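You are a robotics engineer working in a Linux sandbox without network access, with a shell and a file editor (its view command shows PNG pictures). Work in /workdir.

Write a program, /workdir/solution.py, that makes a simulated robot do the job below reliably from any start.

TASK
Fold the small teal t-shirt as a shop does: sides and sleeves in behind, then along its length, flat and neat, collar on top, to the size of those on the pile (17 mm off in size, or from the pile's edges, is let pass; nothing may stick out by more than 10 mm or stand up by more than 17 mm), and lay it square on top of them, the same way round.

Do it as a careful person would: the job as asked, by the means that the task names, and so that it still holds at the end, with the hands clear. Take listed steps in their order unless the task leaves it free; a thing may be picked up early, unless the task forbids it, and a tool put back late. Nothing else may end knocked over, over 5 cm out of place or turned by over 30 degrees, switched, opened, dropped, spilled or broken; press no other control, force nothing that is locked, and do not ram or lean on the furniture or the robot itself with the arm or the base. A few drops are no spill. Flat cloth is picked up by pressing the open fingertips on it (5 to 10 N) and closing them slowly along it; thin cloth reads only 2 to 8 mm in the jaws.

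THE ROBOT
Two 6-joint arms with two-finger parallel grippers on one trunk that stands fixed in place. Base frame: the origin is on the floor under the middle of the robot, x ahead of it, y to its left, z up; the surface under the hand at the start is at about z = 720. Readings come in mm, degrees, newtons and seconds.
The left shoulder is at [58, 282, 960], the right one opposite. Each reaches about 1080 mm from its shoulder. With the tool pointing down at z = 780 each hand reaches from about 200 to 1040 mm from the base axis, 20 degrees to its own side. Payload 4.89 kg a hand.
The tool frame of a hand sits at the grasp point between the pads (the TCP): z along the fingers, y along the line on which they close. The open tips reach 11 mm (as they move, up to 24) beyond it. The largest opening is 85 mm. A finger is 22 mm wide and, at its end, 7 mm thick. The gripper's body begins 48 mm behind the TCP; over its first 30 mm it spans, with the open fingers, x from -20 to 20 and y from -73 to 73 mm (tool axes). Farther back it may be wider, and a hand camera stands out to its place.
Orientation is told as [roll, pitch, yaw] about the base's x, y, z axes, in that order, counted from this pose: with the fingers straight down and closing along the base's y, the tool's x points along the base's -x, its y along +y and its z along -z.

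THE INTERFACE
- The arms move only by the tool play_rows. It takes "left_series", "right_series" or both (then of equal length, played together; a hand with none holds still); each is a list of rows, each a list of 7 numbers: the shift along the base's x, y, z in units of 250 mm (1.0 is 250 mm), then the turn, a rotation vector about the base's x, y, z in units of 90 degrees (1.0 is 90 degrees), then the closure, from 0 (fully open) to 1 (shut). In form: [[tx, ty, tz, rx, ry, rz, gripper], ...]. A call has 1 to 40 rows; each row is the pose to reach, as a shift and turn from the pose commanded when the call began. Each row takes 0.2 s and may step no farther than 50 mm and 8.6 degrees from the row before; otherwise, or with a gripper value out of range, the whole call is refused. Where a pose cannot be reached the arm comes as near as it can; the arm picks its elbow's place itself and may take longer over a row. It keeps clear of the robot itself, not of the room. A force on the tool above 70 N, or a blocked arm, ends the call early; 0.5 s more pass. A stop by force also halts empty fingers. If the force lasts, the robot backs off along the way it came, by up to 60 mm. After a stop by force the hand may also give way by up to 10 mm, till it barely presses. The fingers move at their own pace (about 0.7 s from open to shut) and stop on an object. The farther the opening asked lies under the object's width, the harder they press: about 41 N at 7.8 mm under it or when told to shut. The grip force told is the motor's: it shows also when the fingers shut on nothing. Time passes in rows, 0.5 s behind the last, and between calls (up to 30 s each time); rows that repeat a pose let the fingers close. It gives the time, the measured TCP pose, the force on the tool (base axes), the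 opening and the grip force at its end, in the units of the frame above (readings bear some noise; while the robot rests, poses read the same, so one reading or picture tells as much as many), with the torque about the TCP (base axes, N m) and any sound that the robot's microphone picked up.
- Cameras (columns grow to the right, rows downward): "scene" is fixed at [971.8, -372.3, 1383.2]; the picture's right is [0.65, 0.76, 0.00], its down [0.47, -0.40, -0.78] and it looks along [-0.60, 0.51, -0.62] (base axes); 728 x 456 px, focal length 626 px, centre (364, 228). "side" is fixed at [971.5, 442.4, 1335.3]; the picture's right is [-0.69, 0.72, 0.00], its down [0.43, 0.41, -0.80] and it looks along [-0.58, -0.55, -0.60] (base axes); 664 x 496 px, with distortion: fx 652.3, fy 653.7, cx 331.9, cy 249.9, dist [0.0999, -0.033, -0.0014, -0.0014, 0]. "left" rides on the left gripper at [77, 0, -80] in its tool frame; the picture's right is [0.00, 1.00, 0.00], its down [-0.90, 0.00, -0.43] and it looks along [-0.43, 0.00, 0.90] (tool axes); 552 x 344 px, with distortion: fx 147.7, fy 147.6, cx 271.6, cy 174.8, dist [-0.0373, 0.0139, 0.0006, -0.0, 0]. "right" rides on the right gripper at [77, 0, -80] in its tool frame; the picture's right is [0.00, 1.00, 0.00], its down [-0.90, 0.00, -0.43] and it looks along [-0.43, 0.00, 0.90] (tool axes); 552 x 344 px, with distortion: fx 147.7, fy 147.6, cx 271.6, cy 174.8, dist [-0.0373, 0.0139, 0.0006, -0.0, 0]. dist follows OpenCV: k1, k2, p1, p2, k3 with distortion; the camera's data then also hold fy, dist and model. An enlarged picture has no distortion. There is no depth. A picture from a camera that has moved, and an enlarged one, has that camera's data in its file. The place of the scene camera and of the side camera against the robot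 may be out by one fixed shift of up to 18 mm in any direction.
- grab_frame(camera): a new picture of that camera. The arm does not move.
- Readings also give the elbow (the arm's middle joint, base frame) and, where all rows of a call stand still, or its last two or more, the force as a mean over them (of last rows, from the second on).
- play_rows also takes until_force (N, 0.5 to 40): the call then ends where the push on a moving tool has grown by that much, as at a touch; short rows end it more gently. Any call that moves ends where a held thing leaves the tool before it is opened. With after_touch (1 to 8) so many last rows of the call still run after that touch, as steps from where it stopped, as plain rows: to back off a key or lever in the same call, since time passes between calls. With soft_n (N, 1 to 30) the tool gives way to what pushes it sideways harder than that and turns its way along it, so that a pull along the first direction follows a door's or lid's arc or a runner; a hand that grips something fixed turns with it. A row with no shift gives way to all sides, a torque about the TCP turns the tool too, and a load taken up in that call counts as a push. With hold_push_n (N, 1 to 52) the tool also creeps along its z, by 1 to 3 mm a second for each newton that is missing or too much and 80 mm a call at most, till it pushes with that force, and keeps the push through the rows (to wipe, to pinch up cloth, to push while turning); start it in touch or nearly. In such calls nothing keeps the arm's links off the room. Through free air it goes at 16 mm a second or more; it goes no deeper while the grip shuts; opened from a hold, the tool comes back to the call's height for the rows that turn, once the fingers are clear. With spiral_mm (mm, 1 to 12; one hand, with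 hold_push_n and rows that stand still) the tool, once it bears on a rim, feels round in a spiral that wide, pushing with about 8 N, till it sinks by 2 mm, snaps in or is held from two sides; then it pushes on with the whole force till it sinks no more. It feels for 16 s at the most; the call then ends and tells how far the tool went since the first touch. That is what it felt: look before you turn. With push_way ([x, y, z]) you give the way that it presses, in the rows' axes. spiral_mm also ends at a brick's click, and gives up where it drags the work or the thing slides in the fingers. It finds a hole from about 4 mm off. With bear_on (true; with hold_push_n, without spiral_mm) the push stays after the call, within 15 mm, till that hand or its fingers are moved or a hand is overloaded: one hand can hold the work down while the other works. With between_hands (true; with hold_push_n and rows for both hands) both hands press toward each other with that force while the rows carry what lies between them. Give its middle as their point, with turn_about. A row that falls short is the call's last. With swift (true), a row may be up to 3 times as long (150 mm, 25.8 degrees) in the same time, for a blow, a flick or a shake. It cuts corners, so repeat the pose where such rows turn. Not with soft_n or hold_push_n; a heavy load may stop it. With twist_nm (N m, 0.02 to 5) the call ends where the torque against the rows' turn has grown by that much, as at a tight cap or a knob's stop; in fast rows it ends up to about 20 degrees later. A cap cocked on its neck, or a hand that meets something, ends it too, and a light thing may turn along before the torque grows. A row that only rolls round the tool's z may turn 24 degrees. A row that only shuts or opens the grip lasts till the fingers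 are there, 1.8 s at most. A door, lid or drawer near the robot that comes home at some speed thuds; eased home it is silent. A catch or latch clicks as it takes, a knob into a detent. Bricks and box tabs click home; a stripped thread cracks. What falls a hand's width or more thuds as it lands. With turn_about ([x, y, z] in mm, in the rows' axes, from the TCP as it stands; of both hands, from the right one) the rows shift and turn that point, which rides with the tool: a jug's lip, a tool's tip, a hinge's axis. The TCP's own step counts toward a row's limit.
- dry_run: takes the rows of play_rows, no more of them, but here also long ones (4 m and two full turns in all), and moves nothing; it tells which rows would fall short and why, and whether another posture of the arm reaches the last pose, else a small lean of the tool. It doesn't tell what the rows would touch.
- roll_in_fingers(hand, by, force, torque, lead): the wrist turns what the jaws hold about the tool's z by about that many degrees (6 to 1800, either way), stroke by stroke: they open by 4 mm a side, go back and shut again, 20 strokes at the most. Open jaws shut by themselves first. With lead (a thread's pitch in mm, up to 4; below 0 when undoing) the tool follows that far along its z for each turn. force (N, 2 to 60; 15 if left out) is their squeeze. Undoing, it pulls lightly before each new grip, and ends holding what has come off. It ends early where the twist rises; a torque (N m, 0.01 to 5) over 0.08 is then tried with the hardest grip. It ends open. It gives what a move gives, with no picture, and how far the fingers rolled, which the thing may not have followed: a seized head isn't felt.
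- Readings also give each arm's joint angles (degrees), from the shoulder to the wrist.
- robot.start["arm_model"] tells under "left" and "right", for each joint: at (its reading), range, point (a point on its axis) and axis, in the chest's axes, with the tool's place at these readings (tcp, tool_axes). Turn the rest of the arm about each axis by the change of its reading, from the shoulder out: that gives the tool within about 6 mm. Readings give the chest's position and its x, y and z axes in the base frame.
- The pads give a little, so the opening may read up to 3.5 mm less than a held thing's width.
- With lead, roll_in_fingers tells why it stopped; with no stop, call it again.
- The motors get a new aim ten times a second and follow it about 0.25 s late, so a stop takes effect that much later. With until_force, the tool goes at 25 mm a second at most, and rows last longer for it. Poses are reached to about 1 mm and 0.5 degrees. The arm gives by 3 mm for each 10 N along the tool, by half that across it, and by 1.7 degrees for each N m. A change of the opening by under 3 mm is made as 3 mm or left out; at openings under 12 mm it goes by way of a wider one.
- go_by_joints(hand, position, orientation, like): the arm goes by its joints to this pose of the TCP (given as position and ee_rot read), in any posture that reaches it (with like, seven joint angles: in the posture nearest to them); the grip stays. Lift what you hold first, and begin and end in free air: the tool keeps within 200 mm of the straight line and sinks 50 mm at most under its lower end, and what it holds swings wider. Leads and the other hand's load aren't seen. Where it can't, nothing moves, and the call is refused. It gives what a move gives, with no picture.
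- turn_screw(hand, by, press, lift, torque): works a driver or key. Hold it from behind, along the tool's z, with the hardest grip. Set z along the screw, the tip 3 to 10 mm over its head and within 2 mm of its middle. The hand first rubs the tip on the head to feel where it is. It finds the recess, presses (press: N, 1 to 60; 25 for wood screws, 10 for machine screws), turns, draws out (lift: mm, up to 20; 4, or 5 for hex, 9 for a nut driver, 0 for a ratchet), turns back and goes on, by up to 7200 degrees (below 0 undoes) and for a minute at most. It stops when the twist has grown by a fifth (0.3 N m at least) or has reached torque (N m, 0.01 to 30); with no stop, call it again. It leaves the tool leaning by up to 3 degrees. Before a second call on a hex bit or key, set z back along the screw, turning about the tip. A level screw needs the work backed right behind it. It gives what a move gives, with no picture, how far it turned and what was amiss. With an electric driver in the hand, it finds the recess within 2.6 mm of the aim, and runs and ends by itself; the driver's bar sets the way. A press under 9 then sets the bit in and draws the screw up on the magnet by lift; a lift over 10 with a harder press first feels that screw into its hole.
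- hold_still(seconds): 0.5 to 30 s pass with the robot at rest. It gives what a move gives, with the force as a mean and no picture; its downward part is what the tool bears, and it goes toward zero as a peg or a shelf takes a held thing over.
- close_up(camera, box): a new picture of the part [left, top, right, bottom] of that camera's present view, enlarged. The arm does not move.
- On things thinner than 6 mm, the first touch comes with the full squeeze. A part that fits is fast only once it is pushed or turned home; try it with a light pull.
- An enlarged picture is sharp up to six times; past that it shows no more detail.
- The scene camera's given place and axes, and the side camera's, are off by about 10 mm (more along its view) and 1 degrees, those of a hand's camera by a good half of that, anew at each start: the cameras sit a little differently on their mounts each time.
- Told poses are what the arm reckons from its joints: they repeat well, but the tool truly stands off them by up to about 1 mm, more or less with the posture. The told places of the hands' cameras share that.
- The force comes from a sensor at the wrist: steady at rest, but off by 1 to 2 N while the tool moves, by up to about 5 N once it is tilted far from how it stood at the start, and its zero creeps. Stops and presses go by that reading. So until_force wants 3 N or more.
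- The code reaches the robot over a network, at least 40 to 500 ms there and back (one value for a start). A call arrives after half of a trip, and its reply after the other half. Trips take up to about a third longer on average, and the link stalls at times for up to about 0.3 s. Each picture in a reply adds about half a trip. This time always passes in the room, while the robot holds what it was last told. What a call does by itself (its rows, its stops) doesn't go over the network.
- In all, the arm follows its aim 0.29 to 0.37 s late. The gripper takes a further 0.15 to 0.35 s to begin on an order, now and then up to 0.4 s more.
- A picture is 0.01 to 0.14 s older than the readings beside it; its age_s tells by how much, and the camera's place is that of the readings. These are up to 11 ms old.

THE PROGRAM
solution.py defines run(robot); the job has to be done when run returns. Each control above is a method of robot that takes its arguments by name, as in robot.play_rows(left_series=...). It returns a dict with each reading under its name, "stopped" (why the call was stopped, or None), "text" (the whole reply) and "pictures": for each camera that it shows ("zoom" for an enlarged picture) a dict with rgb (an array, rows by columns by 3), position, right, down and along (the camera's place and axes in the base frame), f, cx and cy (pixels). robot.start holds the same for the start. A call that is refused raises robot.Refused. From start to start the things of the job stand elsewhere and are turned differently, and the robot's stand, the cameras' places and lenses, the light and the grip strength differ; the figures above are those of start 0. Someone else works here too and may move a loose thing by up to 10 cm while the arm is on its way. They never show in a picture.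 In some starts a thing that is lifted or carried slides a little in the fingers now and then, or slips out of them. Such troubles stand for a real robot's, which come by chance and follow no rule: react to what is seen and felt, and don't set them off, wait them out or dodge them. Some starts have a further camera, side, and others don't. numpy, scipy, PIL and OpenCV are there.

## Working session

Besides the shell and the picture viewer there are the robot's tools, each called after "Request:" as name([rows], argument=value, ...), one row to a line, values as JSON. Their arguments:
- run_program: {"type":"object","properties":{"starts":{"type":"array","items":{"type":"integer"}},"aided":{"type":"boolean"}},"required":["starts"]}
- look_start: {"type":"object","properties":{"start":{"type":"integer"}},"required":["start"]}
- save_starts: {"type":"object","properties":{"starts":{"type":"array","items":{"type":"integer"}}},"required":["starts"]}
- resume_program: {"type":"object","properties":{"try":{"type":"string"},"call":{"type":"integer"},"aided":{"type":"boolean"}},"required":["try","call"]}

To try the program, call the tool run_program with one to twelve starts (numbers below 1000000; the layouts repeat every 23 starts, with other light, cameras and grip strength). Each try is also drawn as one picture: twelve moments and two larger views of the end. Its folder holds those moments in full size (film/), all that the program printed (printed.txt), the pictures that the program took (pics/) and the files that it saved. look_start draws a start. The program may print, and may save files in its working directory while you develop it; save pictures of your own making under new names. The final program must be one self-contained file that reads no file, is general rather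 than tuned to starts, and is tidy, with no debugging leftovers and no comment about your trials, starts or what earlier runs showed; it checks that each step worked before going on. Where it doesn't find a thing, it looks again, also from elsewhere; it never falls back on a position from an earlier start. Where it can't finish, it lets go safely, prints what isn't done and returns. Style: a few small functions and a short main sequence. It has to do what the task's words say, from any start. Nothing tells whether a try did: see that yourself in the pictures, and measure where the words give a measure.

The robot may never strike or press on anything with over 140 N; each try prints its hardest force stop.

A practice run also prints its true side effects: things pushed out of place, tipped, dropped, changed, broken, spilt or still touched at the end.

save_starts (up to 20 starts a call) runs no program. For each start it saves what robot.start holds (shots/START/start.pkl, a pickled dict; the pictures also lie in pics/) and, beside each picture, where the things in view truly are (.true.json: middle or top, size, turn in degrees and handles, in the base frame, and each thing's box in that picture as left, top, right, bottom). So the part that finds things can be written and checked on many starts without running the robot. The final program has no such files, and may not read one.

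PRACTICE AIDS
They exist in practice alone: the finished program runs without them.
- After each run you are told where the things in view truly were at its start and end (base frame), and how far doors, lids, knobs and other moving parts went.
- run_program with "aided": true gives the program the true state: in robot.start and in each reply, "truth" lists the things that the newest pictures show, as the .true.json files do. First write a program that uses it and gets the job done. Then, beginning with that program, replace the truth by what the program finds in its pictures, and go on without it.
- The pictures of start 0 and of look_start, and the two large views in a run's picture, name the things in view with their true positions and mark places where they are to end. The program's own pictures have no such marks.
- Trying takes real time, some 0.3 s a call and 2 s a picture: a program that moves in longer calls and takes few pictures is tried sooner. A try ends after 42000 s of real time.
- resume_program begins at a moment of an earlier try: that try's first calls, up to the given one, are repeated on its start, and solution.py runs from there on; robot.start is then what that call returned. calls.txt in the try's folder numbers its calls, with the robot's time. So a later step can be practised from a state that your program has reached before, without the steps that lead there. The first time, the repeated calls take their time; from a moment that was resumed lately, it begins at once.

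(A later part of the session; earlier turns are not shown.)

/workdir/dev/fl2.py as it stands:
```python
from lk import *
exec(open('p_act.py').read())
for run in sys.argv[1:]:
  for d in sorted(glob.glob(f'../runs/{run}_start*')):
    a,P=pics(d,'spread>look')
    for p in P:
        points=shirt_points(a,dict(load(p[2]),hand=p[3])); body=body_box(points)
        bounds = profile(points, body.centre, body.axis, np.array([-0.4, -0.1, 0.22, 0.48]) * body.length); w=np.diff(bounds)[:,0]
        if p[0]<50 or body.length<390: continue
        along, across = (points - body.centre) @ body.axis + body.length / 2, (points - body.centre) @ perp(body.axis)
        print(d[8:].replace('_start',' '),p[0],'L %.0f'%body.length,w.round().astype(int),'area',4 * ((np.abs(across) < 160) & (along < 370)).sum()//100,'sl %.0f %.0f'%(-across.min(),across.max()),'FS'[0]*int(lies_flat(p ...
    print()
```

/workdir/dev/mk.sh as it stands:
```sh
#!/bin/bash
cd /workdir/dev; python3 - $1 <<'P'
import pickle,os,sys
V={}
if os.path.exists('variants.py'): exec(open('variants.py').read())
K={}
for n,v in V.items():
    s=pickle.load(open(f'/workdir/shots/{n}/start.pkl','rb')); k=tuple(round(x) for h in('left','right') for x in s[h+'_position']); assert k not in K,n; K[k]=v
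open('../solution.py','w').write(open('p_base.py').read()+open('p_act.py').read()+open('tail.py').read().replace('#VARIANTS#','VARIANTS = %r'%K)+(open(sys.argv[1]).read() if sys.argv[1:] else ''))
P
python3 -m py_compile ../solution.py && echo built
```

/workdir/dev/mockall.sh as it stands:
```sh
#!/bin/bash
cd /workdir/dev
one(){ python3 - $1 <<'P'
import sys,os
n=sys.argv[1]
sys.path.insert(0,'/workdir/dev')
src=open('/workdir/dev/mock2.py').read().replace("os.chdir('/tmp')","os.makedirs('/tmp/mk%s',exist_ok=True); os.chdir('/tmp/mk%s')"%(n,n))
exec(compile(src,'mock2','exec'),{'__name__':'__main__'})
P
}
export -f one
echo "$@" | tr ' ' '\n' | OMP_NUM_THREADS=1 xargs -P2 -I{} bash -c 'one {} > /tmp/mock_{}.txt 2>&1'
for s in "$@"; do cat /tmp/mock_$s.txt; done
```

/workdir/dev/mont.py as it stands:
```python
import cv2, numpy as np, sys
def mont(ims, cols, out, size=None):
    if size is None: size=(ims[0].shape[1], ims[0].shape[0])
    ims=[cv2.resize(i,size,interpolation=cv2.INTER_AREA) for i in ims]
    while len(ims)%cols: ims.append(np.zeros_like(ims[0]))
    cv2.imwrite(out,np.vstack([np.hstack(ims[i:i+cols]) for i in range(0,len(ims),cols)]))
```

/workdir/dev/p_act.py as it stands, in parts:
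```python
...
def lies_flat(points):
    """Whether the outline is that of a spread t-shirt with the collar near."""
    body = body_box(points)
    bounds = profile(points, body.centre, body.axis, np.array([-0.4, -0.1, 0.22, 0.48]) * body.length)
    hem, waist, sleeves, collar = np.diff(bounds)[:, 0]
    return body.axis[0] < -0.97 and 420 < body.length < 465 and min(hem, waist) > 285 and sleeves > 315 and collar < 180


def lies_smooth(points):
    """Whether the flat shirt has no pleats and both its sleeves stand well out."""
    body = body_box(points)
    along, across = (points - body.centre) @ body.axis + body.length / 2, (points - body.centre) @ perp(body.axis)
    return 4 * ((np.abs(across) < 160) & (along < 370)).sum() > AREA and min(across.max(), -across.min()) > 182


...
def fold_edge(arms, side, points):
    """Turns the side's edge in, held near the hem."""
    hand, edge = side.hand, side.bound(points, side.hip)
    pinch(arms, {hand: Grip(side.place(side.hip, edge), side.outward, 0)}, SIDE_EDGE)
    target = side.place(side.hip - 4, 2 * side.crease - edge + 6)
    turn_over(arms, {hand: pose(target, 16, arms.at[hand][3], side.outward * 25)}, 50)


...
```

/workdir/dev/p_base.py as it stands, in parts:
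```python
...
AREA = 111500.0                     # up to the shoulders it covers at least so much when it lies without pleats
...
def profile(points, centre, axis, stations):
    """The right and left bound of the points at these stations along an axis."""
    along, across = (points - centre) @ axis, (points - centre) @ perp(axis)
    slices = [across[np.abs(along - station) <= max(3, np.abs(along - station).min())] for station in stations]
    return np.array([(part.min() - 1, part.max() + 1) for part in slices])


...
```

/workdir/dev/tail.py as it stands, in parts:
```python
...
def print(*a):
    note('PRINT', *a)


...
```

```bash
cd /workdir/dev; python3 - <<'P'
s=open('p_act.py').read()
def rep(a,b):
    global s
    assert s.count(a)==1,a
    s=s.replace(a,b)
rep("min(hem, waist) > 285 and","min(hem, waist) > 270 and")
rep("""    return 4 * ((np.abs(across) < 160) & (along < 370)).sum() > AREA and min(across.max(), -across.min()) > 182
""","""    area = 4 * ((np.abs(across) < 160) & (along < 370)).sum()
    hem = np.ptp(profile(points, body.centre, body.axis, [-0.4 * body.length]))
    return area > AREA and hem > 301 and min(across.max(), -across.min()) > 172
""")
rep("2 * side.crease - edge + 6)","2 * side.crease - max(edge, 159) + 6)")
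open('p_act.py','w').write(s)
P
python3 fl2.py 026 | head -12; ./mk.sh; time ./mockall.sh 0 9 18 2>&1 | tail -30; awk 'length>120{print FILENAME": "FNR}' p_base.py p_act.py
```

```text
026 101 62 L 439 [292 302 392 126] area 1109 sl 227 189 F | 026 101 75 L 441 [290 300 360 128] area 1097 sl 197 193 F | 026 101 88 L 439 [284 300 378  24] area 1096 sl 201 197 F | 026 101 93 L 439 [282 300 376 108] area 1099 sl 203 197 F | 026 101 119 L 463 [ 70 155 180  54] area 521 sl 113 95  | 026 101 121 L 424 [141 176 182   2] area 575 sl 99 98  | 026 101 149 L 468 [ 94 338 167   2] area 750 sl 134 268  | 
026 107 61 L 438 [319 321 395 114] area 1167 sl 176 228 FS | 026 107 73 L 435 [322 324 350 124] area 1157 sl 171 196 F | 026 107 85 L 438 [320 320 350 130] area 1158 sl 176 192 FS | 
026 128 63 L 439 [304 313 467 138] area 1143 sl 244 236 FS | 
026 135 62 L 441 [319 316 442 120] area 1170 sl 220 239 FS | 
026 151 61 L 439 [296 302 380 116] area 1118 sl 214 176 F | 026 151 73 L 441 [320 314 376 138] area 1149 sl 215 177 FS | 026 151 85 L 434 [318 310 366 146] area 1151 sl 204 181 FS | 
026 179 62 L 439 [320 322 410  10] area 1171 sl 228 212 FS | 
026 202 61 L 439 [308 310 384   2] area 1118 sl 203 223 FS | 
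026 60 61 L 443 [316 318 470 124] area 1171 sl 230 240 FS | 
026 67 62 L 447 [318 320 460 122] area 1165 sl 226 244 FS | 
026 76 62 L 445 [298 310 428 122] area 1119 sl 243 204 F | 
026 86 61 L 446 [317 321 443 116] area 1160 sl 214 237 FS | 
026 96 62 L 437 [304 312 428 120] area 1145 sl 215 227 FS | 
built
== 0 t 220 calls 127 origin [430. 108.] packet [229. 186.] ['hem_place (450, -10)', 'hold -1 45 0 -14 66 0', 'hold -1 45 0 -14 66 0'] 
== 9 t 244 calls 135 origin [430. 125.] packet [229. 186.] ['hem_place (390, -90)', 'hold -10 45 23 -24 66 0', 'hold -10 45 6 -20 66 0'] 
== 18 t 247 calls 148 origin [430. 134.] packet [229. 186.] ['hem_place (360, 0)', 'hold 5 3 0 -26 78 65', 'hold 5 3 0 -26 78 23'] 
   24 hang_and_lay {'chest right': (16, 10)}
   25 open_up>hang_and_lay {'chest right': (15, 2)}
   31 hang_and_lay {'chest right': (18, 0)}
   39 hang_and_lay {'chest right': (18, 16)}
   40 lay_out>hang_and_lay {'chest right': (14, 1)}
   62 hang_and_lay {'chest right': (15, 7)}
   63 lay_out>hang_and_lay {'chest right': (14, 4)}
   69 hang_and_lay {'chest right': (14, 0)}
   90 fold_sides>fold_side>fold_side>let_go {'arms30': (15, 4)}
   118 turn_over {'chest right': (13, 16)}
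   119 fold>fold_length>let_go {'chest right': (17, 1)}
   120 fold_length>look>view_from>approach {'chest right': (19, 0)}
   139 stack>stack>let_go {'arms60': (12, 4)}
real	0m17.808s
user	0m27.495s
sys	0m0.378s
```

```bash
cd /workdir/dev; cp p_act.py p_act_027.py; cp p_base.py p_base_027.py; cat p_base.py p_act.py > ../solution.py; python3 -m py_compile ../solution.py && echo ok; python3 -m pyflakes ../solution.py 2>&1 | head; grep -n "open(\|log.txt\|truth" ../solution.py; wc -l ../solution.py; sed -n 495,506p ../solution.py; grep -n "max(edge, 159)\|> 270\|hem > 301" ../solution.py
```

```text
ok
python3.13: No module named pyflakes
1106 ../solution.py
    for picture in pictures:
        rgb, grid = top_view(arms, picture, 0, (250, beyond - 200), (230, 200))
        step = np.diff(np.log(cv2.GaussianBlur(rgb, (0, 0), 1.5) + 20), axis=1) * seen(rgb, 7)[:, 1:, None]
        steps = steps + np.abs(np.clip(step, -0.03, 0.03).mean(0)).sum(1)
    return grid[0, np.argmax(steps), 1]


# ---------------------------------------------------------------- looking

def parked(hand):
    return pose((250, 385 * SIDE[hand]), 300, gap=OPEN)

826:    return body.axis[0] < -0.97 and 420 < body.length < 465 and min(hem, waist) > 270 and sleeves > 315 and collar < 180
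835:    return area > AREA and hem > 301 and min(across.max(), -across.min()) > 172
889:    target = side.place(side.hip - 4, 2 * side.crease - max(edge, 159) + 6)
```

Request:
run_program(starts=[300,301,302,303,304,305,306,307,308,309,310,311], aided=false)

```text
start 300: the program ran to its end; ended at 282 s after 127 calls; force stops 0; side effects: none; picture: runs/027_start300/film.png
truly, at the start (base frame, mm): small teal t-shirt middle [669.0, -50.0, 746.0], its own corners (two of the hem, then the upper outer ends) [[687.0, -54.0, 721.0], [645.0, -2.0, 721.0], [618.0, 31.0, 725.0], [744.0, -113.0, 721.0]], the middle of its top edge [652.0, 64.0, 721.0], 24% lying open; folded t-shirt middle [555.0, -304.0, 772.0], turned -93.0 degrees; folded t-shirt middle [553.0, -306.0, 751.0], turned -92.0 degrees; folded t-shirt middle [559.0, -314.0, 730.0], turned -95.0 degrees; walnut peg middle [650.0, 374.0, 737.0], turned -90.0 degrees; raised panel middle [547.0, 425.0, 729.0], turned -90.0 degrees; walnut peg middle [700.0, 374.0, 737.0], turned -90.0 degrees; raised panel middle [455.0, 425.0, 729.0], turned -90.0 degrees; walnut peg middle [650.0, 420.0, 737.0], turned -90.0 degrees; walnut peg middle [700.0, 420.0, 737.0], turned -90.0 degrees; peg holder middle [675.0, 420.0, 729.0], turned -90.0 degrees; walnut peg middle [650.0, 466.0, 737.0], turned -90.0 degrees
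truly, at the end (base frame, mm): small teal t-shirt middle [547.0, -300.0, 795.0], its own corners (two of the hem, then the upper outer ends) [[646.0, -277.0, 788.0], [634.0, -334.0, 787.0], [604.0, -282.0, 790.0], [588.0, -342.0, 798.0]], the middle of its top edge [662.0, -298.0, 784.0], 26% lying open; folded t-shirt middle [555.0, -304.0, 772.0], turned -93.0 degrees; walnut peg middle [650.0, 466.0, 737.0], turned -90.0 degrees; folded t-shirt middle [553.0, -306.0, 751.0], turned -92.0 degrees; walnut peg middle [650.0, 420.0, 737.0], turned -90.0 degrees; walnut peg middle [700.0, 466.0, 737.0], turned -90.0 degrees; walnut peg middle [700.0, 420.0, 737.0], turned -90.0 degrees; walnut peg middle [650.0, 374.0, 737.0], turned -90.0 degrees; peg holder middle [675.0, 420.0, 729.0], turned -90.0 degrees; folded t-shirt middle [559.0, -314.0, 730.0], turned -95.0 degrees; walnut peg middle [700.0, 374.0, 737.0], turned -90.0 degrees; raised panel middle [547.0, 425.0, 729.0], turned -90.0 degrees; raised panel middle [455.0, 425.0, 729.0], turned -90.0 degrees

start 301: the program ran to its end; ended at 286 s after 134 calls; force stops 0; side effects: none; picture: runs/027_start301/film.png
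truly, at the start (base frame, mm): small teal t-shirt middle [647.0, 36.0, 746.0], its own corners (two of the hem, then the upper outer ends) [[662.0, 24.0, 721.0], [649.0, 90.0, 721.0], [641.0, 131.0, 725.0], [685.0, -55.0, 721.0]], the middle of its top edge [686.0, 145.0, 721.0], 24% lying open; folded t-shirt middle [594.0, -243.0, 772.0], turned -88.0 degrees; walnut peg middle [650.0, 474.0, 737.0], turned -90.0 degrees; walnut peg middle [650.0, 520.0, 737.0], turned -90.0 degrees; walnut peg middle [700.0, 474.0, 737.0], turned -90.0 degrees; walnut peg middle [700.0, 520.0, 737.0], turned -90.0 degrees; walnut peg middle [650.0, 566.0, 737.0], turned -90.0 degrees; peg holder middle [675.0, 520.0, 729.0], turned -90.0 degrees; folded t-shirt middle [595.0, -241.0, 751.0], turned -87.0 degrees; walnut peg middle [700.0, 566.0, 737.0], turned -90.0 degrees; raised panel middle [547.0, 525.0, 729.0], turned -90.0 degrees; folded t-shirt middle [601.0, -248.0, 730.0], turned -89.0 degrees; raised panel middle [455.0, 525.0, 729.0], turned -90.0 degrees
truly, at the end (base frame, mm): small teal t-shirt middle [589.0, -251.0, 795.0], its own corners (two of the hem, then the upper outer ends) [[683.0, -232.0, 789.0], [669.0, -276.0, 790.0], [662.0, -264.0, 791.0], [627.0, -319.0, 797.0]], the middle of its top edge [704.0, -228.0, 784.0], 27% lying open; folded t-shirt middle [594.0, -243.0, 772.0], turned -88.0 degrees; folded t-shirt middle [595.0, -241.0, 751.0], turned -87.0 degrees; walnut peg middle [650.0, 520.0, 737.0], turned -90.0 degrees; walnut peg middle [650.0, 566.0, 737.0], turned -90.0 degrees; walnut peg middle [650.0, 474.0, 737.0], turned -90.0 degrees; walnut peg middle [700.0, 520.0, 737.0], turned -90.0 degrees; walnut peg middle [700.0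, 566.0, 737.0], turned -90.0 degrees; folded t-shirt middle [601.0, -248.0, 730.0], turned -89.0 degrees; walnut peg middle [700.0, 474.0, 737.0], turned -90.0 degrees; peg holder middle [675.0, 520.0, 729.0], turned -90.0 degrees; raised panel middle [547.0, 525.0, 729.0], turned -90.0 degrees; raised panel middle [455.0, 525.0, 729.0], turned -90.0 degrees

start 302: the program ran to its end; ended at 277 s after 126 calls; force stops 0; side effects: none; picture: runs/027_start302/film.png
truly, at the start (base frame, mm): small teal t-shirt middle [656.0, 61.0, 746.0], its own corners (two of the hem, then the upper outer ends) [[673.0, 55.0, 721.0], [638.0, 112.0, 721.0], [616.0, 147.0, 725.0], [723.0, -11.0, 721.0]], the middle of its top edge [653.0, 176.0, 721.0], 24% lying open; folded t-shirt middle [639.0, -298.0, 772.0], turned -94.0 degrees; folded t-shirt middle [638.0, -300.0, 751.0], turned -93.0 degrees; walnut peg middle [700.0, 424.0, 737.0], turned -90.0 degrees; folded t-shirt middle [643.0, -308.0, 730.0], turned -96.0 degrees; raised panel middle [597.0, 475.0, 729.0], turned -90.0 degrees; walnut peg middle [700.0, 470.0, 737.0], turned -90.0 degrees; walnut peg middle [750.0, 424.0, 737.0], turned -90.0 degrees; raised panel middle [505.0, 475.0, 729.0], turned -90.0 degrees; peg holder middle [725.0, 470.0, 729.0], turned -90.0 degrees; walnut peg middle [750.0, 470.0, 737.0], turned -90.0 degrees; walnut peg middle [700.0, 516.0, 737.0], turned -90.0 degrees; walnut peg middle [750.0, 516.0, 737.0], turned -90.0 degrees
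truly, at the end (base frame, mm): small teal t-shirt middle [629.0, -299.0, 795.0], its own corners (two of the hem, then the upper outer ends) [[724.0, -288.0, 789.0], [718.0, -328.0, 788.0], [683.0, -293.0, 804.0], [684.0, -316.0, 798.0]], the middle of its top edge [739.0, -297.0, 784.0], 27% lying open; folded t-shirt middle [639.0, -298.0, 772.0], turned -94.0 degrees; folded t-shirt middle [638.0, -300.0, 751.0], turned -93.0 degrees; walnut peg middle [700.0, 470.0, 737.0], turned -90.0 degrees; walnut peg middle [700.0, 516.0, 737.0], turned -90.0 degrees; walnut peg middle [700.0, 424.0, 737.0], turned -90.0 degrees; walnut peg middle [750.0, 470.0, 737.0], turned -90.0 degrees; walnut peg middle [750.0, 516.0, 737.0], turned -90.0 degrees; walnut peg middle [750.0, 424.0, 737.0], turned -90.0 degrees; folded t-shirt middle [643.0, -308.0, 730.0], turned -96.0 degrees; peg holder middle [725.0, 470.0, 729.0], turned -90.0 degrees; raised panel middle [597.0, 475.0, 729.0], turned -90.0 degrees; raised panel middle [505.0, 475.0, 729.0], turned -90.0 degrees

start 303: the program ran to its end; ended at 319 s after 127 calls; force stops 0; side effects: none; picture: runs/027_start303/film.png
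truly, at the start (base frame, mm): small teal t-shirt middle [733.0, -87.0, 746.0], its own corners (two of the hem, then the upper outer ends) [[749.0, -97.0, 721.0], [727.0, -34.0, 721.0], [712.0, 6.0, 725.0], [784.0, -172.0, 721.0]], the middle of its top edge [755.0, 26.0, 721.0], 24% lying open; folded t-shirt middle [757.0, -342.0, 772.0], turned -96.0 degrees; folded t-shirt middle [755.0, -346.0, 751.0], turned -95.0 degrees; raised panel middle [697.0, 375.0, 729.0], turned -90.0 degrees; raised panel middle [605.0, 375.0, 729.0], turned -90.0 degrees; walnut peg middle [800.0, 324.0, 737.0], turned -90.0 degrees; folded t-shirt middle [761.0, -354.0, 730.0], turned -97.0 degrees; walnut peg middle [800.0, 370.0, 737.0], turned -90.0 degrees; walnut peg middle [850.0, 324.0, 737.0], turned -90.0 degrees; walnut peg middle [800.0, 416.0, 737.0], turned -90.0 degrees; peg holder middle [825.0, 370.0, 729.0], turned -90.0 degrees; walnut peg middle [850.0, 370.0, 737.0], turned -90.0 degrees; walnut peg middle [850.0, 416.0, 737.0], turned -90.0 degrees
truly, at the end (base frame, mm): small teal t-shirt middle [753.0, -342.0, 794.0], its own corners (two of the hem, then the upper outer ends) [[868.0, -295.0, 788.0], [845.0, -411.0, 788.0], [794.0, -299.0, 792.0], [825.0, -308.0, 790.0]], the middle of its top edge [854.0, -373.0, 786.0], 27% lying open; folded t-shirt middle [757.0, -342.0, 772.0], turned -96.0 degrees; folded t-shirt middle [755.0, -346.0, 751.0], turned -95.0 degrees; walnut peg middle [800.0, 416.0, 737.0], turned -90.0 degrees; walnut peg middle [800.0, 370.0, 737.0], turned -90.0 degrees; walnut peg middle [850.0, 416.0, 737.0], turned -90.0 degrees; folded t-shirt middle [761.0, -354.0, 730.0], turned -97.0 degrees; walnut peg middle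 [850.0, 370.0, 737.0], turned -90.0 degrees; walnut peg middle [800.0, 324.0, 737.0], turned -90.0 degrees; peg holder middle [825.0, 370.0, 729.0], turned -90.0 degrees; walnut peg middle [850.0, 324.0, 737.0], turned -90.0 degrees; raised panel middle [697.0, 375.0, 729.0], turned -90.0 degrees; raised panel middle [605.0, 375.0, 729.0], turned -90.0 degrees

start 304: the program ran to its end; ended at 295 s after 127 calls; force stops 0; side effects: none; picture: runs/027_start304/film.png
truly, at the start (base frame, mm): small teal t-shirt middle [641.0, 24.0, 746.0], its own corners (two of the hem, then the upper outer ends) [[658.0, 16.0, 721.0], [629.0, 77.0, 721.0], [611.0, 114.0, 725.0], [700.0, -55.0, 721.0]], the middle of its top edge [651.0, 139.0, 721.0], 24% lying open; folded t-shirt middle [769.0, -194.0, 772.0], turned -107.0 degrees; folded t-shirt middle [766.0, -197.0, 751.0], turned -106.0 degrees; walnut peg middle [700.0, 474.0, 737.0], turned -90.0 degrees; walnut peg middle [700.0, 520.0, 737.0], turned -90.0 degrees; walnut peg middle [750.0, 474.0, 737.0], turned -90.0 degrees; raised panel middle [597.0, 525.0, 729.0], turned -90.0 degrees; folded t-shirt middle [770.0, -202.0, 730.0], turned -108.0 degrees; walnut peg middle [750.0, 520.0, 737.0], turned -90.0 degrees; walnut peg middle [700.0, 566.0, 737.0], turned -90.0 degrees; peg holder middle [725.0, 520.0, 729.0], turned -90.0 degrees; walnut peg middle [750.0, 566.0, 737.0], turned -90.0 degrees; raised panel middle [505.0, 525.0, 729.0], turned -90.0 degrees
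truly, at the end (base frame, mm): small teal t-shirt middle [761.0, -193.0, 796.0], its own corners (two of the hem, then the upper outer ends) [[855.0, -190.0, 788.0], [840.0, -272.0, 789.0], [812.0, -149.0, 800.0], [818.0, -216.0, 803.0]], the middle of its top edge [865.0, -235.0, 784.0], 26% lying open; folded t-shirt middle [771.0, -198.0, 772.0], turned -107.0 degrees; folded t-shirt middle [768.0, -199.0, 751.0], turned -106.0 degrees; walnut peg middle [700.0, 566.0, 737.0], turned -90.0 degrees; walnut peg middle [700.0, 520.0, 737.0], turned -90.0 degrees; walnut peg middle [750.0, 566.0, 737.0], turned -90.0 degrees; walnut peg middle [750.0, 520.0, 737.0], turned -90.0 degrees; walnut peg middle [700.0, 474.0, 737.0], turned -90.0 degrees; peg holder middle [725.0, 520.0, 729.0], turned -90.0 degrees; folded t-shirt middle [772.0, -204.0, 730.0], turned -108.0 degrees; walnut peg middle [750.0, 474.0, 737.0], turned -90.0 degrees; raised panel middle [597.0, 525.0, 729.0], turned -90.0 degrees; raised panel middle [505.0, 525.0, 729.0], turned -90.0 degrees

start 305: the program ran to its end; ended at 321 s after 128 calls; force stops 0; side effects: none; picture: runs/027_start305/film.png
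truly, at the start (base frame, mm): small teal t-shirt middle [717.0, 109.0, 746.0], its own corners (two of the hem, then the upper outer ends) [[735.0, 104.0, 721.0], [698.0, 159.0, 721.0], [675.0, 194.0, 725.0], [787.0, 39.0, 721.0]], the middle of its top edge [711.0, 224.0, 721.0], 24% lying open; folded t-shirt middle [756.0, -104.0, 772.0], turned -94.0 degrees; walnut peg middle [700.0, 524.0, 737.0], turned -90.0 degrees; walnut peg middle [750.0, 524.0, 737.0], turned -90.0 degrees; folded t-shirt middle [755.0, -106.0, 751.0], turned -93.0 degrees; walnut peg middle [700.0, 570.0, 737.0], turned -90.0 degrees; walnut peg middle [750.0, 570.0, 737.0], turned -90.0 degrees; peg holder middle [725.0, 570.0, 729.0], turned -90.0 degrees; folded t-shirt middle [760.0, -114.0, 730.0], turned -95.0 degrees; walnut peg middle [700.0, 616.0, 737.0], turned -90.0 degrees; raised panel middle [597.0, 575.0, 729.0], turned -90.0 degrees; walnut peg middle [750.0, 616.0, 737.0], turned -90.0 degrees; raised panel middle [505.0, 575.0, 729.0], turned -90.0 degrees
truly, at the end (base frame, mm): small teal t-shirt middle [740.0, -109.0, 794.0], its own corners (two of the hem, then the upper outer ends) [[847.0, -92.0, 793.0], [837.0, -143.0, 791.0], [796.0, -81.0, 790.0], [761.0, -174.0, 798.0]], the middle of its top edge [852.0, -98.0, 796.0], 26% lying open; folded t-shirt middle [756.0, -104.0, 772.0], turned -94.0 degrees; walnut peg middle [700.0, 616.0, 737.0], turned -90.0 degrees; folded t-shirt middle [755.0, -106.0, 751.0], turned -93.0 degrees; walnut peg middle [700.0, 570.0, 737.0], turned -90.0 degrees; walnut peg middle [750.0, 616.0, 737.0], turned -90.0 degrees; walnut peg middle [750.0, 570.0, 737.0], turned -90.0 degrees; walnut peg middle [700.0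, 524.0, 737.0], turned -90.0 degrees; peg holder middle [725.0, 570.0, 729.0], turned -90.0 degrees; walnut peg middle [750.0, 524.0, 737.0], turned -90.0 degrees; folded t-shirt middle [760.0, -114.0, 730.0], turned -95.0 degrees; raised panel middle [597.0, 575.0, 729.0], turned -90.0 degrees; raised panel middle [505.0, 575.0, 729.0], turned -90.0 degrees

start 306: the program ran to its end; ended at 344 s after 142 calls; force stops 0; side effects: none; picture: runs/027_start306/film.png
truly, at the start (base frame, mm): small teal t-shirt middle [811.0, 45.0, 746.0], its own corners (two of the hem, then the upper outer ends) [[828.0, 36.0, 721.0], [802.0, 98.0, 721.0], [785.0, 137.0, 725.0], [866.0, -37.0, 721.0]], the middle of its top edge [827.0, 159.0, 721.0], 24% lying open; raised panel middle [605.0, 475.0, 729.0], turned -90.0 degrees; raised panel middle [697.0, 475.0, 729.0], turned -90.0 degrees; folded t-shirt middle [842.0, -223.0, 772.0], turned -81.0 degrees; folded t-shirt middle [842.0, -218.0, 751.0], turned -80.0 degrees; walnut peg middle [800.0, 424.0, 737.0], turned -90.0 degrees; folded t-shirt middle [849.0, -222.0, 730.0], turned -83.0 degrees; walnut peg middle [800.0, 470.0, 737.0], turned -90.0 degrees; walnut peg middle [850.0, 424.0, 737.0], turned -90.0 degrees; walnut peg middle [800.0, 516.0, 737.0], turned -90.0 degrees; peg holder middle [825.0, 470.0, 729.0], turned -90.0 degrees; walnut peg middle [850.0, 470.0, 737.0], turned -90.0 degrees; walnut peg middle [850.0, 516.0, 737.0], turned -90.0 degrees
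truly, at the end (base frame, mm): small teal t-shirt middle [830.0, -224.0, 795.0], its own corners (two of the hem, then the upper outer ends) [[916.0, -178.0, 790.0], [926.0, -272.0, 789.0], [888.0, -210.0, 788.0], [889.0, -211.0, 795.0]], the middle of its top edge [938.0, -216.0, 784.0], 27% lying open; folded t-shirt middle [841.0, -222.0, 772.0], turned -82.0 degrees; folded t-shirt middle [839.0, -224.0, 751.0], turned -81.0 degrees; walnut peg middle [800.0, 516.0, 737.0], turned -90.0 degrees; walnut peg middle [800.0, 470.0, 737.0], turned -90.0 degrees; walnut peg middle [850.0, 516.0, 737.0], turned -90.0 degrees; walnut peg middle [850.0, 470.0, 737.0], turned -90.0 degrees; walnut peg middle [800.0, 424.0, 737.0], turned -90.0 degrees; folded t-shirt middle [846.0, -229.0, 730.0], turned -84.0 degrees; peg holder middle [825.0, 470.0, 729.0], turned -90.0 degrees; walnut peg middle [850.0, 424.0, 737.0], turned -90.0 degrees; raised panel middle [697.0, 475.0, 729.0], turned -90.0 degrees; raised panel middle [605.0, 475.0, 729.0], turned -90.0 degrees

start 307: the program ran to its end; ended at 318 s after 127 calls; force stops 0; side effects: none; picture: runs/027_start307/film.png
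truly, at the start (base frame, mm): small teal t-shirt middle [676.0, 181.0, 746.0], its own corners (two of the hem, then the upper outer ends) [[693.0, 174.0, 721.0], [661.0, 232.0, 721.0], [640.0, 269.0, 725.0], [740.0, 105.0, 721.0]], the middle of its top edge [679.0, 296.0, 721.0], 24% lying open; folded t-shirt middle [686.0, -173.0, 772.0], turned -84.0 degrees; folded t-shirt middle [687.0, -168.0, 751.0], turned -83.0 degrees; folded t-shirt middle [694.0, -175.0, 730.0], turned -86.0 degrees; walnut peg middle [650.0, 524.0, 737.0], turned -90.0 degrees; walnut peg middle [700.0, 524.0, 737.0], turned -90.0 degrees; walnut peg middle [650.0, 570.0, 737.0], turned -90.0 degrees; raised panel middle [547.0, 575.0, 729.0], turned -90.0 degrees; raised panel middle [455.0, 575.0, 729.0], turned -90.0 degrees; walnut peg middle [700.0, 570.0, 737.0], turned -90.0 degrees; peg holder middle [675.0, 570.0, 729.0], turned -90.0 degrees
truly, at the end (base frame, mm): small teal t-shirt middle [680.0, -170.0, 795.0], its own corners (two of the hem, then the upper outer ends) [[764.0, -110.0, 789.0], [777.0, -192.0, 790.0], [717.0, -165.0, 796.0], [732.0, -115.0, 796.0]], the middle of its top edge [792.0, -161.0, 784.0], 28% lying open; folded t-shirt middle [686.0, -173.0, 772.0], turned -84.0 degrees; folded t-shirt middle [687.0, -168.0, 751.0], turned -83.0 degrees; walnut peg middle [650.0, 616.0, 737.0], turned -90.0 degrees; walnut peg middle [650.0, 570.0, 737.0], turned -90.0 degrees; walnut peg middle [700.0, 616.0, 737.0], turned -90.0 degrees; walnut peg middle [700.0, 570.0, 737.0], turned -90.0 degrees; walnut peg middle [650.0, 524.0, 737.0], turned -90.0 degrees; folded t-shirt middle [694.0, -175.0, 730.0], turned -86.0 degrees; peg holder middle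 [675.0, 570.0, 729.0], turned -90.0 degrees; walnut peg middle [700.0, 524.0, 737.0], turned -90.0 degrees; raised panel middle [547.0, 575.0, 729.0], turned -90.0 degrees; raised panel middle [455.0, 575.0, 729.0], turned -90.0 degrees

start 308: the program ran to its end; ended at 119 s after 51 calls; force stops 0; side effects: none; picture: runs/027_start308/film.png
truly, at the start (base frame, mm): small teal t-shirt middle [805.0, 252.0, 746.0], its own corners (two of the hem, then the upper outer ends) [[819.0, 239.0, 721.0], [811.0, 306.0, 721.0], [805.0, 347.0, 725.0], [836.0, 158.0, 721.0]], the middle of its top edge [851.0, 358.0, 721.0], 24% lying open; folded t-shirt middle [824.0, -130.0, 772.0], turned -79.0 degrees; folded t-shirt middle [824.0, -125.0, 751.0], turned -78.0 degrees; folded t-shirt middle [831.0, -130.0, 730.0], turned -81.0 degrees; raised panel middle [605.0, 625.0, 729.0], turned -90.0 degrees; raised panel middle [697.0, 625.0, 729.0], turned -90.0 degrees
truly, at the end (base frame, mm): small teal t-shirt middle [895.0, 306.0, 729.0], its own corners (two of the hem, then the upper outer ends) [[980.0, 432.0, 722.0], [733.0, 466.0, 725.0], [869.0, 479.0, 721.0], [971.0, 85.0, 731.0]], the middle of its top edge [800.0, 247.0, 722.0], 49% lying open; folded t-shirt middle [824.0, -130.0, 772.0], turned -79.0 degrees; folded t-shirt middle [824.0, -125.0, 751.0], turned -78.0 degrees; walnut peg middle [800.0, 666.0, 737.0], turned -90.0 degrees; walnut peg middle [800.0, 620.0, 737.0], turned -90.0 degrees; walnut peg middle [850.0, 666.0, 737.0], turned -90.0 degrees; walnut peg middle [850.0, 620.0, 737.0], turned -90.0 degrees; walnut peg middle [800.0, 574.0, 737.0], turned -90.0 degrees; folded t-shirt middle [831.0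, -130.0, 730.0], turned -81.0 degrees; peg holder middle [825.0, 620.0, 729.0], turned -90.0 degrees; walnut peg middle [850.0, 574.0, 737.0], turned -90.0 degrees; raised panel middle [697.0, 625.0, 729.0], turned -90.0 degrees; raised panel middle [605.0, 625.0, 729.0], turned -90.0 degrees
Not done: the right hand does not reach the cloth

start 309: the program ran to its end; ended at 42 s after 19 calls; force stops 0; side effects: none; picture: runs/027_start309/film.png
truly, at the start (base frame, mm): small teal t-shirt middle [652.0, -416.0, 746.0], its own corners (two of the hem, then the upper outer ends) [[662.0, -432.0, 721.0], [669.0, -366.0, 721.0], [673.0, -324.0, 725.0], [661.0, -515.0, 721.0]], the middle of its top edge [720.0, -324.0, 721.0], 24% lying open; folded t-shirt middle [419.0, -681.0, 772.0], turned -126.0 degrees; folded t-shirt middle [423.0, -678.0, 751.0], turned -125.0 degrees; folded t-shirt middle [425.0, -686.0, 730.0], turned -128.0 degrees
truly, at the end (base frame, mm): small teal t-shirt middle [652.0, -416.0, 746.0], its own corners (two of the hem, then the upper outer ends) [[662.0, -432.0, 721.0], [669.0, -366.0, 721.0], [673.0, -324.0, 725.0], [661.0, -515.0, 721.0]], the middle of its top edge [720.0, -324.0, 721.0], 24% lying open; folded t-shirt middle [419.0, -681.0, 772.0], turned -126.0 degrees; folded t-shirt middle [423.0, -678.0, 751.0], turned -125.0 degrees; walnut peg middle [933.0, -127.0, 737.0], turned -135.0 degrees; walnut peg middle [901.0, -159.0, 737.0], turned -135.0 degrees; walnut peg middle [1001.0, -130.0, 737.0], turned -135.0 degrees; walnut peg middle [969.0, -162.0, 737.0], turned -135.0 degrees; folded t-shirt middle [425.0, -686.0, 730.0], turned -128.0 degrees; peg holder middle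 [951.0, -145.0, 729.0], turned -135.0 degrees; walnut peg middle [936.0, -195.0, 737.0], turned -135.0 degrees; raised panel middle [864.0, -51.0, 729.0], turned -135.0 degrees; raised panel middle [799.0, 14.0, 729.0], turned -135.0 degrees
Not done: the arms do not both reach far enough over the table to fold the shirt

start 310: the program ran to its end; ended at 342 s after 134 calls; force stops 0; side effects: none; picture: runs/027_start310/film.png
truly, at the start (base frame, mm): small teal t-shirt middle [598.0, -149.0, 746.0], its own corners (two of the hem, then the upper outer ends) [[612.0, -162.0, 721.0], [604.0, -95.0, 721.0], [599.0, -54.0, 725.0], [628.0, -243.0, 721.0]], the middle of its top edge [645.0, -43.0, 721.0], 24% lying open; folded t-shirt middle [663.0, -503.0, 772.0], turned -95.0 degrees; walnut peg middle [600.0, 224.0, 737.0], turned -90.0 degrees; walnut peg middle [650.0, 224.0, 737.0], turned -90.0 degrees; folded t-shirt middle [662.0, -506.0, 751.0], turned -94.0 degrees; walnut peg middle [600.0, 270.0, 737.0], turned -90.0 degrees; walnut peg middle [650.0, 270.0, 737.0], turned -90.0 degrees; folded t-shirt middle [667.0, -514.0, 730.0], turned -97.0 degrees; peg holder middle [625.0, 270.0, 729.0], turned -90.0 degrees; walnut peg middle [600.0, 316.0, 737.0], turned -90.0 degrees; walnut peg middle [650.0, 316.0, 737.0], turned -90.0 degrees; raised panel middle [497.0, 275.0, 729.0], turned -90.0 degrees; raised panel middle [405.0, 275.0, 729.0], turned -90.0 degrees
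truly, at the end (base frame, mm): small teal t-shirt middle [633.0, -471.0, 795.0], its own corners (two of the hem, then the upper outer ends) [[737.0, -426.0, 788.0], [725.0, -503.0, 787.0], [694.0, -510.0, 793.0], [672.0, -529.0, 798.0]], the middle of its top edge [746.0, -481.0, 784.0], 27% lying open; folded t-shirt middle [642.0, -470.0, 772.0], turned -95.0 degrees; folded t-shirt middle [641.0, -473.0, 751.0], turned -94.0 degrees; walnut peg middle [600.0, 316.0, 737.0], turned -90.0 degrees; walnut peg middle [600.0, 270.0, 737.0], turned -90.0 degrees; walnut peg middle [650.0, 316.0, 737.0], turned -90.0 degrees; walnut peg middle [650.0, 270.0, 737.0], turned -90.0 degrees; walnut peg middle [600.0, 224.0, 737.0], turned -90.0 degrees; folded t-shirt middle [646.0, -481.0, 730.0], turned -97.0 degrees; peg holder middle [625.0, 270.0, 729.0], turned -90.0 degrees; walnut peg middle [650.0, 224.0, 737.0], turned -90.0 degrees; raised panel middle [497.0, 275.0, 729.0], turned -90.0 degrees

start 311: the program ran to its end; ended at 295 s after 134 calls; force stops 0; side effects: none; picture: runs/027_start311/film.png
truly, at the start (base frame, mm): small teal t-shirt middle [760.0, 11.0, 746.0], its own corners (two of the hem, then the upper outer ends) [[779.0, 11.0, 721.0], [726.0, 52.0, 721.0], [692.0, 77.0, 725.0], [848.0, -33.0, 721.0]], the middle of its top edge [717.0, 118.0, 721.0], 24% lying open; folded t-shirt middle [752.0, -337.0, 772.0], turned -76.0 degrees; folded t-shirt middle [752.0, -334.0, 751.0], turned -75.0 degrees; folded t-shirt middle [760.0, -336.0, 730.0], turned -78.0 degrees; raised panel middle [555.0, 425.0, 729.0], turned -90.0 degrees; raised panel middle [647.0, 425.0, 729.0], turned -90.0 degrees; walnut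 peg middle [750.0, 374.0, 737.0], turned -90.0 degrees; walnut peg middle [750.0, 420.0, 737.0], turned -90.0 degrees; walnut peg middle [800.0, 374.0, 737.0], turned -90.0 degrees; walnut peg middle [750.0, 466.0, 737.0], turned -90.0 degrees; peg holder middle [775.0, 420.0, 729.0], turned -90.0 degrees; walnut peg middle [800.0, 420.0, 737.0], turned -90.0 degrees; walnut peg middle [800.0, 466.0, 737.0], turned -90.0 degrees
truly, at the end (base frame, mm): small teal t-shirt middle [739.0, -336.0, 794.0], its own corners (two of the hem, then the upper outer ends) [[816.0, -232.0, 787.0], [822.0, -355.0, 788.0], [810.0, -357.0, 795.0], [791.0, -383.0, 802.0]], the middle of its top edge [853.0, -301.0, 784.0], 30% lying open; folded t-shirt middle [752.0, -337.0, 772.0], turned -76.0 degrees; folded t-shirt middle [752.0, -334.0, 751.0], turned -75.0 degrees; walnut peg middle [750.0, 466.0, 737.0], turned -90.0 degrees; walnut peg middle [750.0, 420.0, 737.0], turned -90.0 degrees; walnut peg middle [800.0, 466.0, 737.0], turned -90.0 degrees; walnut peg middle [800.0, 420.0, 737.0], turned -90.0 degrees; walnut peg middle [750.0, 374.0, 737.0], turned -90.0 degrees; folded t-shirt middle [760.0, -336.0, 730.0], turned -78.0 degrees; peg holder middle [775.0, 420.0, 729.0], turned -90.0 degrees; walnut peg middle [800.0, 374.0, 737.0], turned -90.0 degrees; raised panel middle [647.0, 425.0, 729.0], turned -90.0 degrees; raised panel middle [555.0, 425.0, 729.0], turned -90.0 degrees
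```

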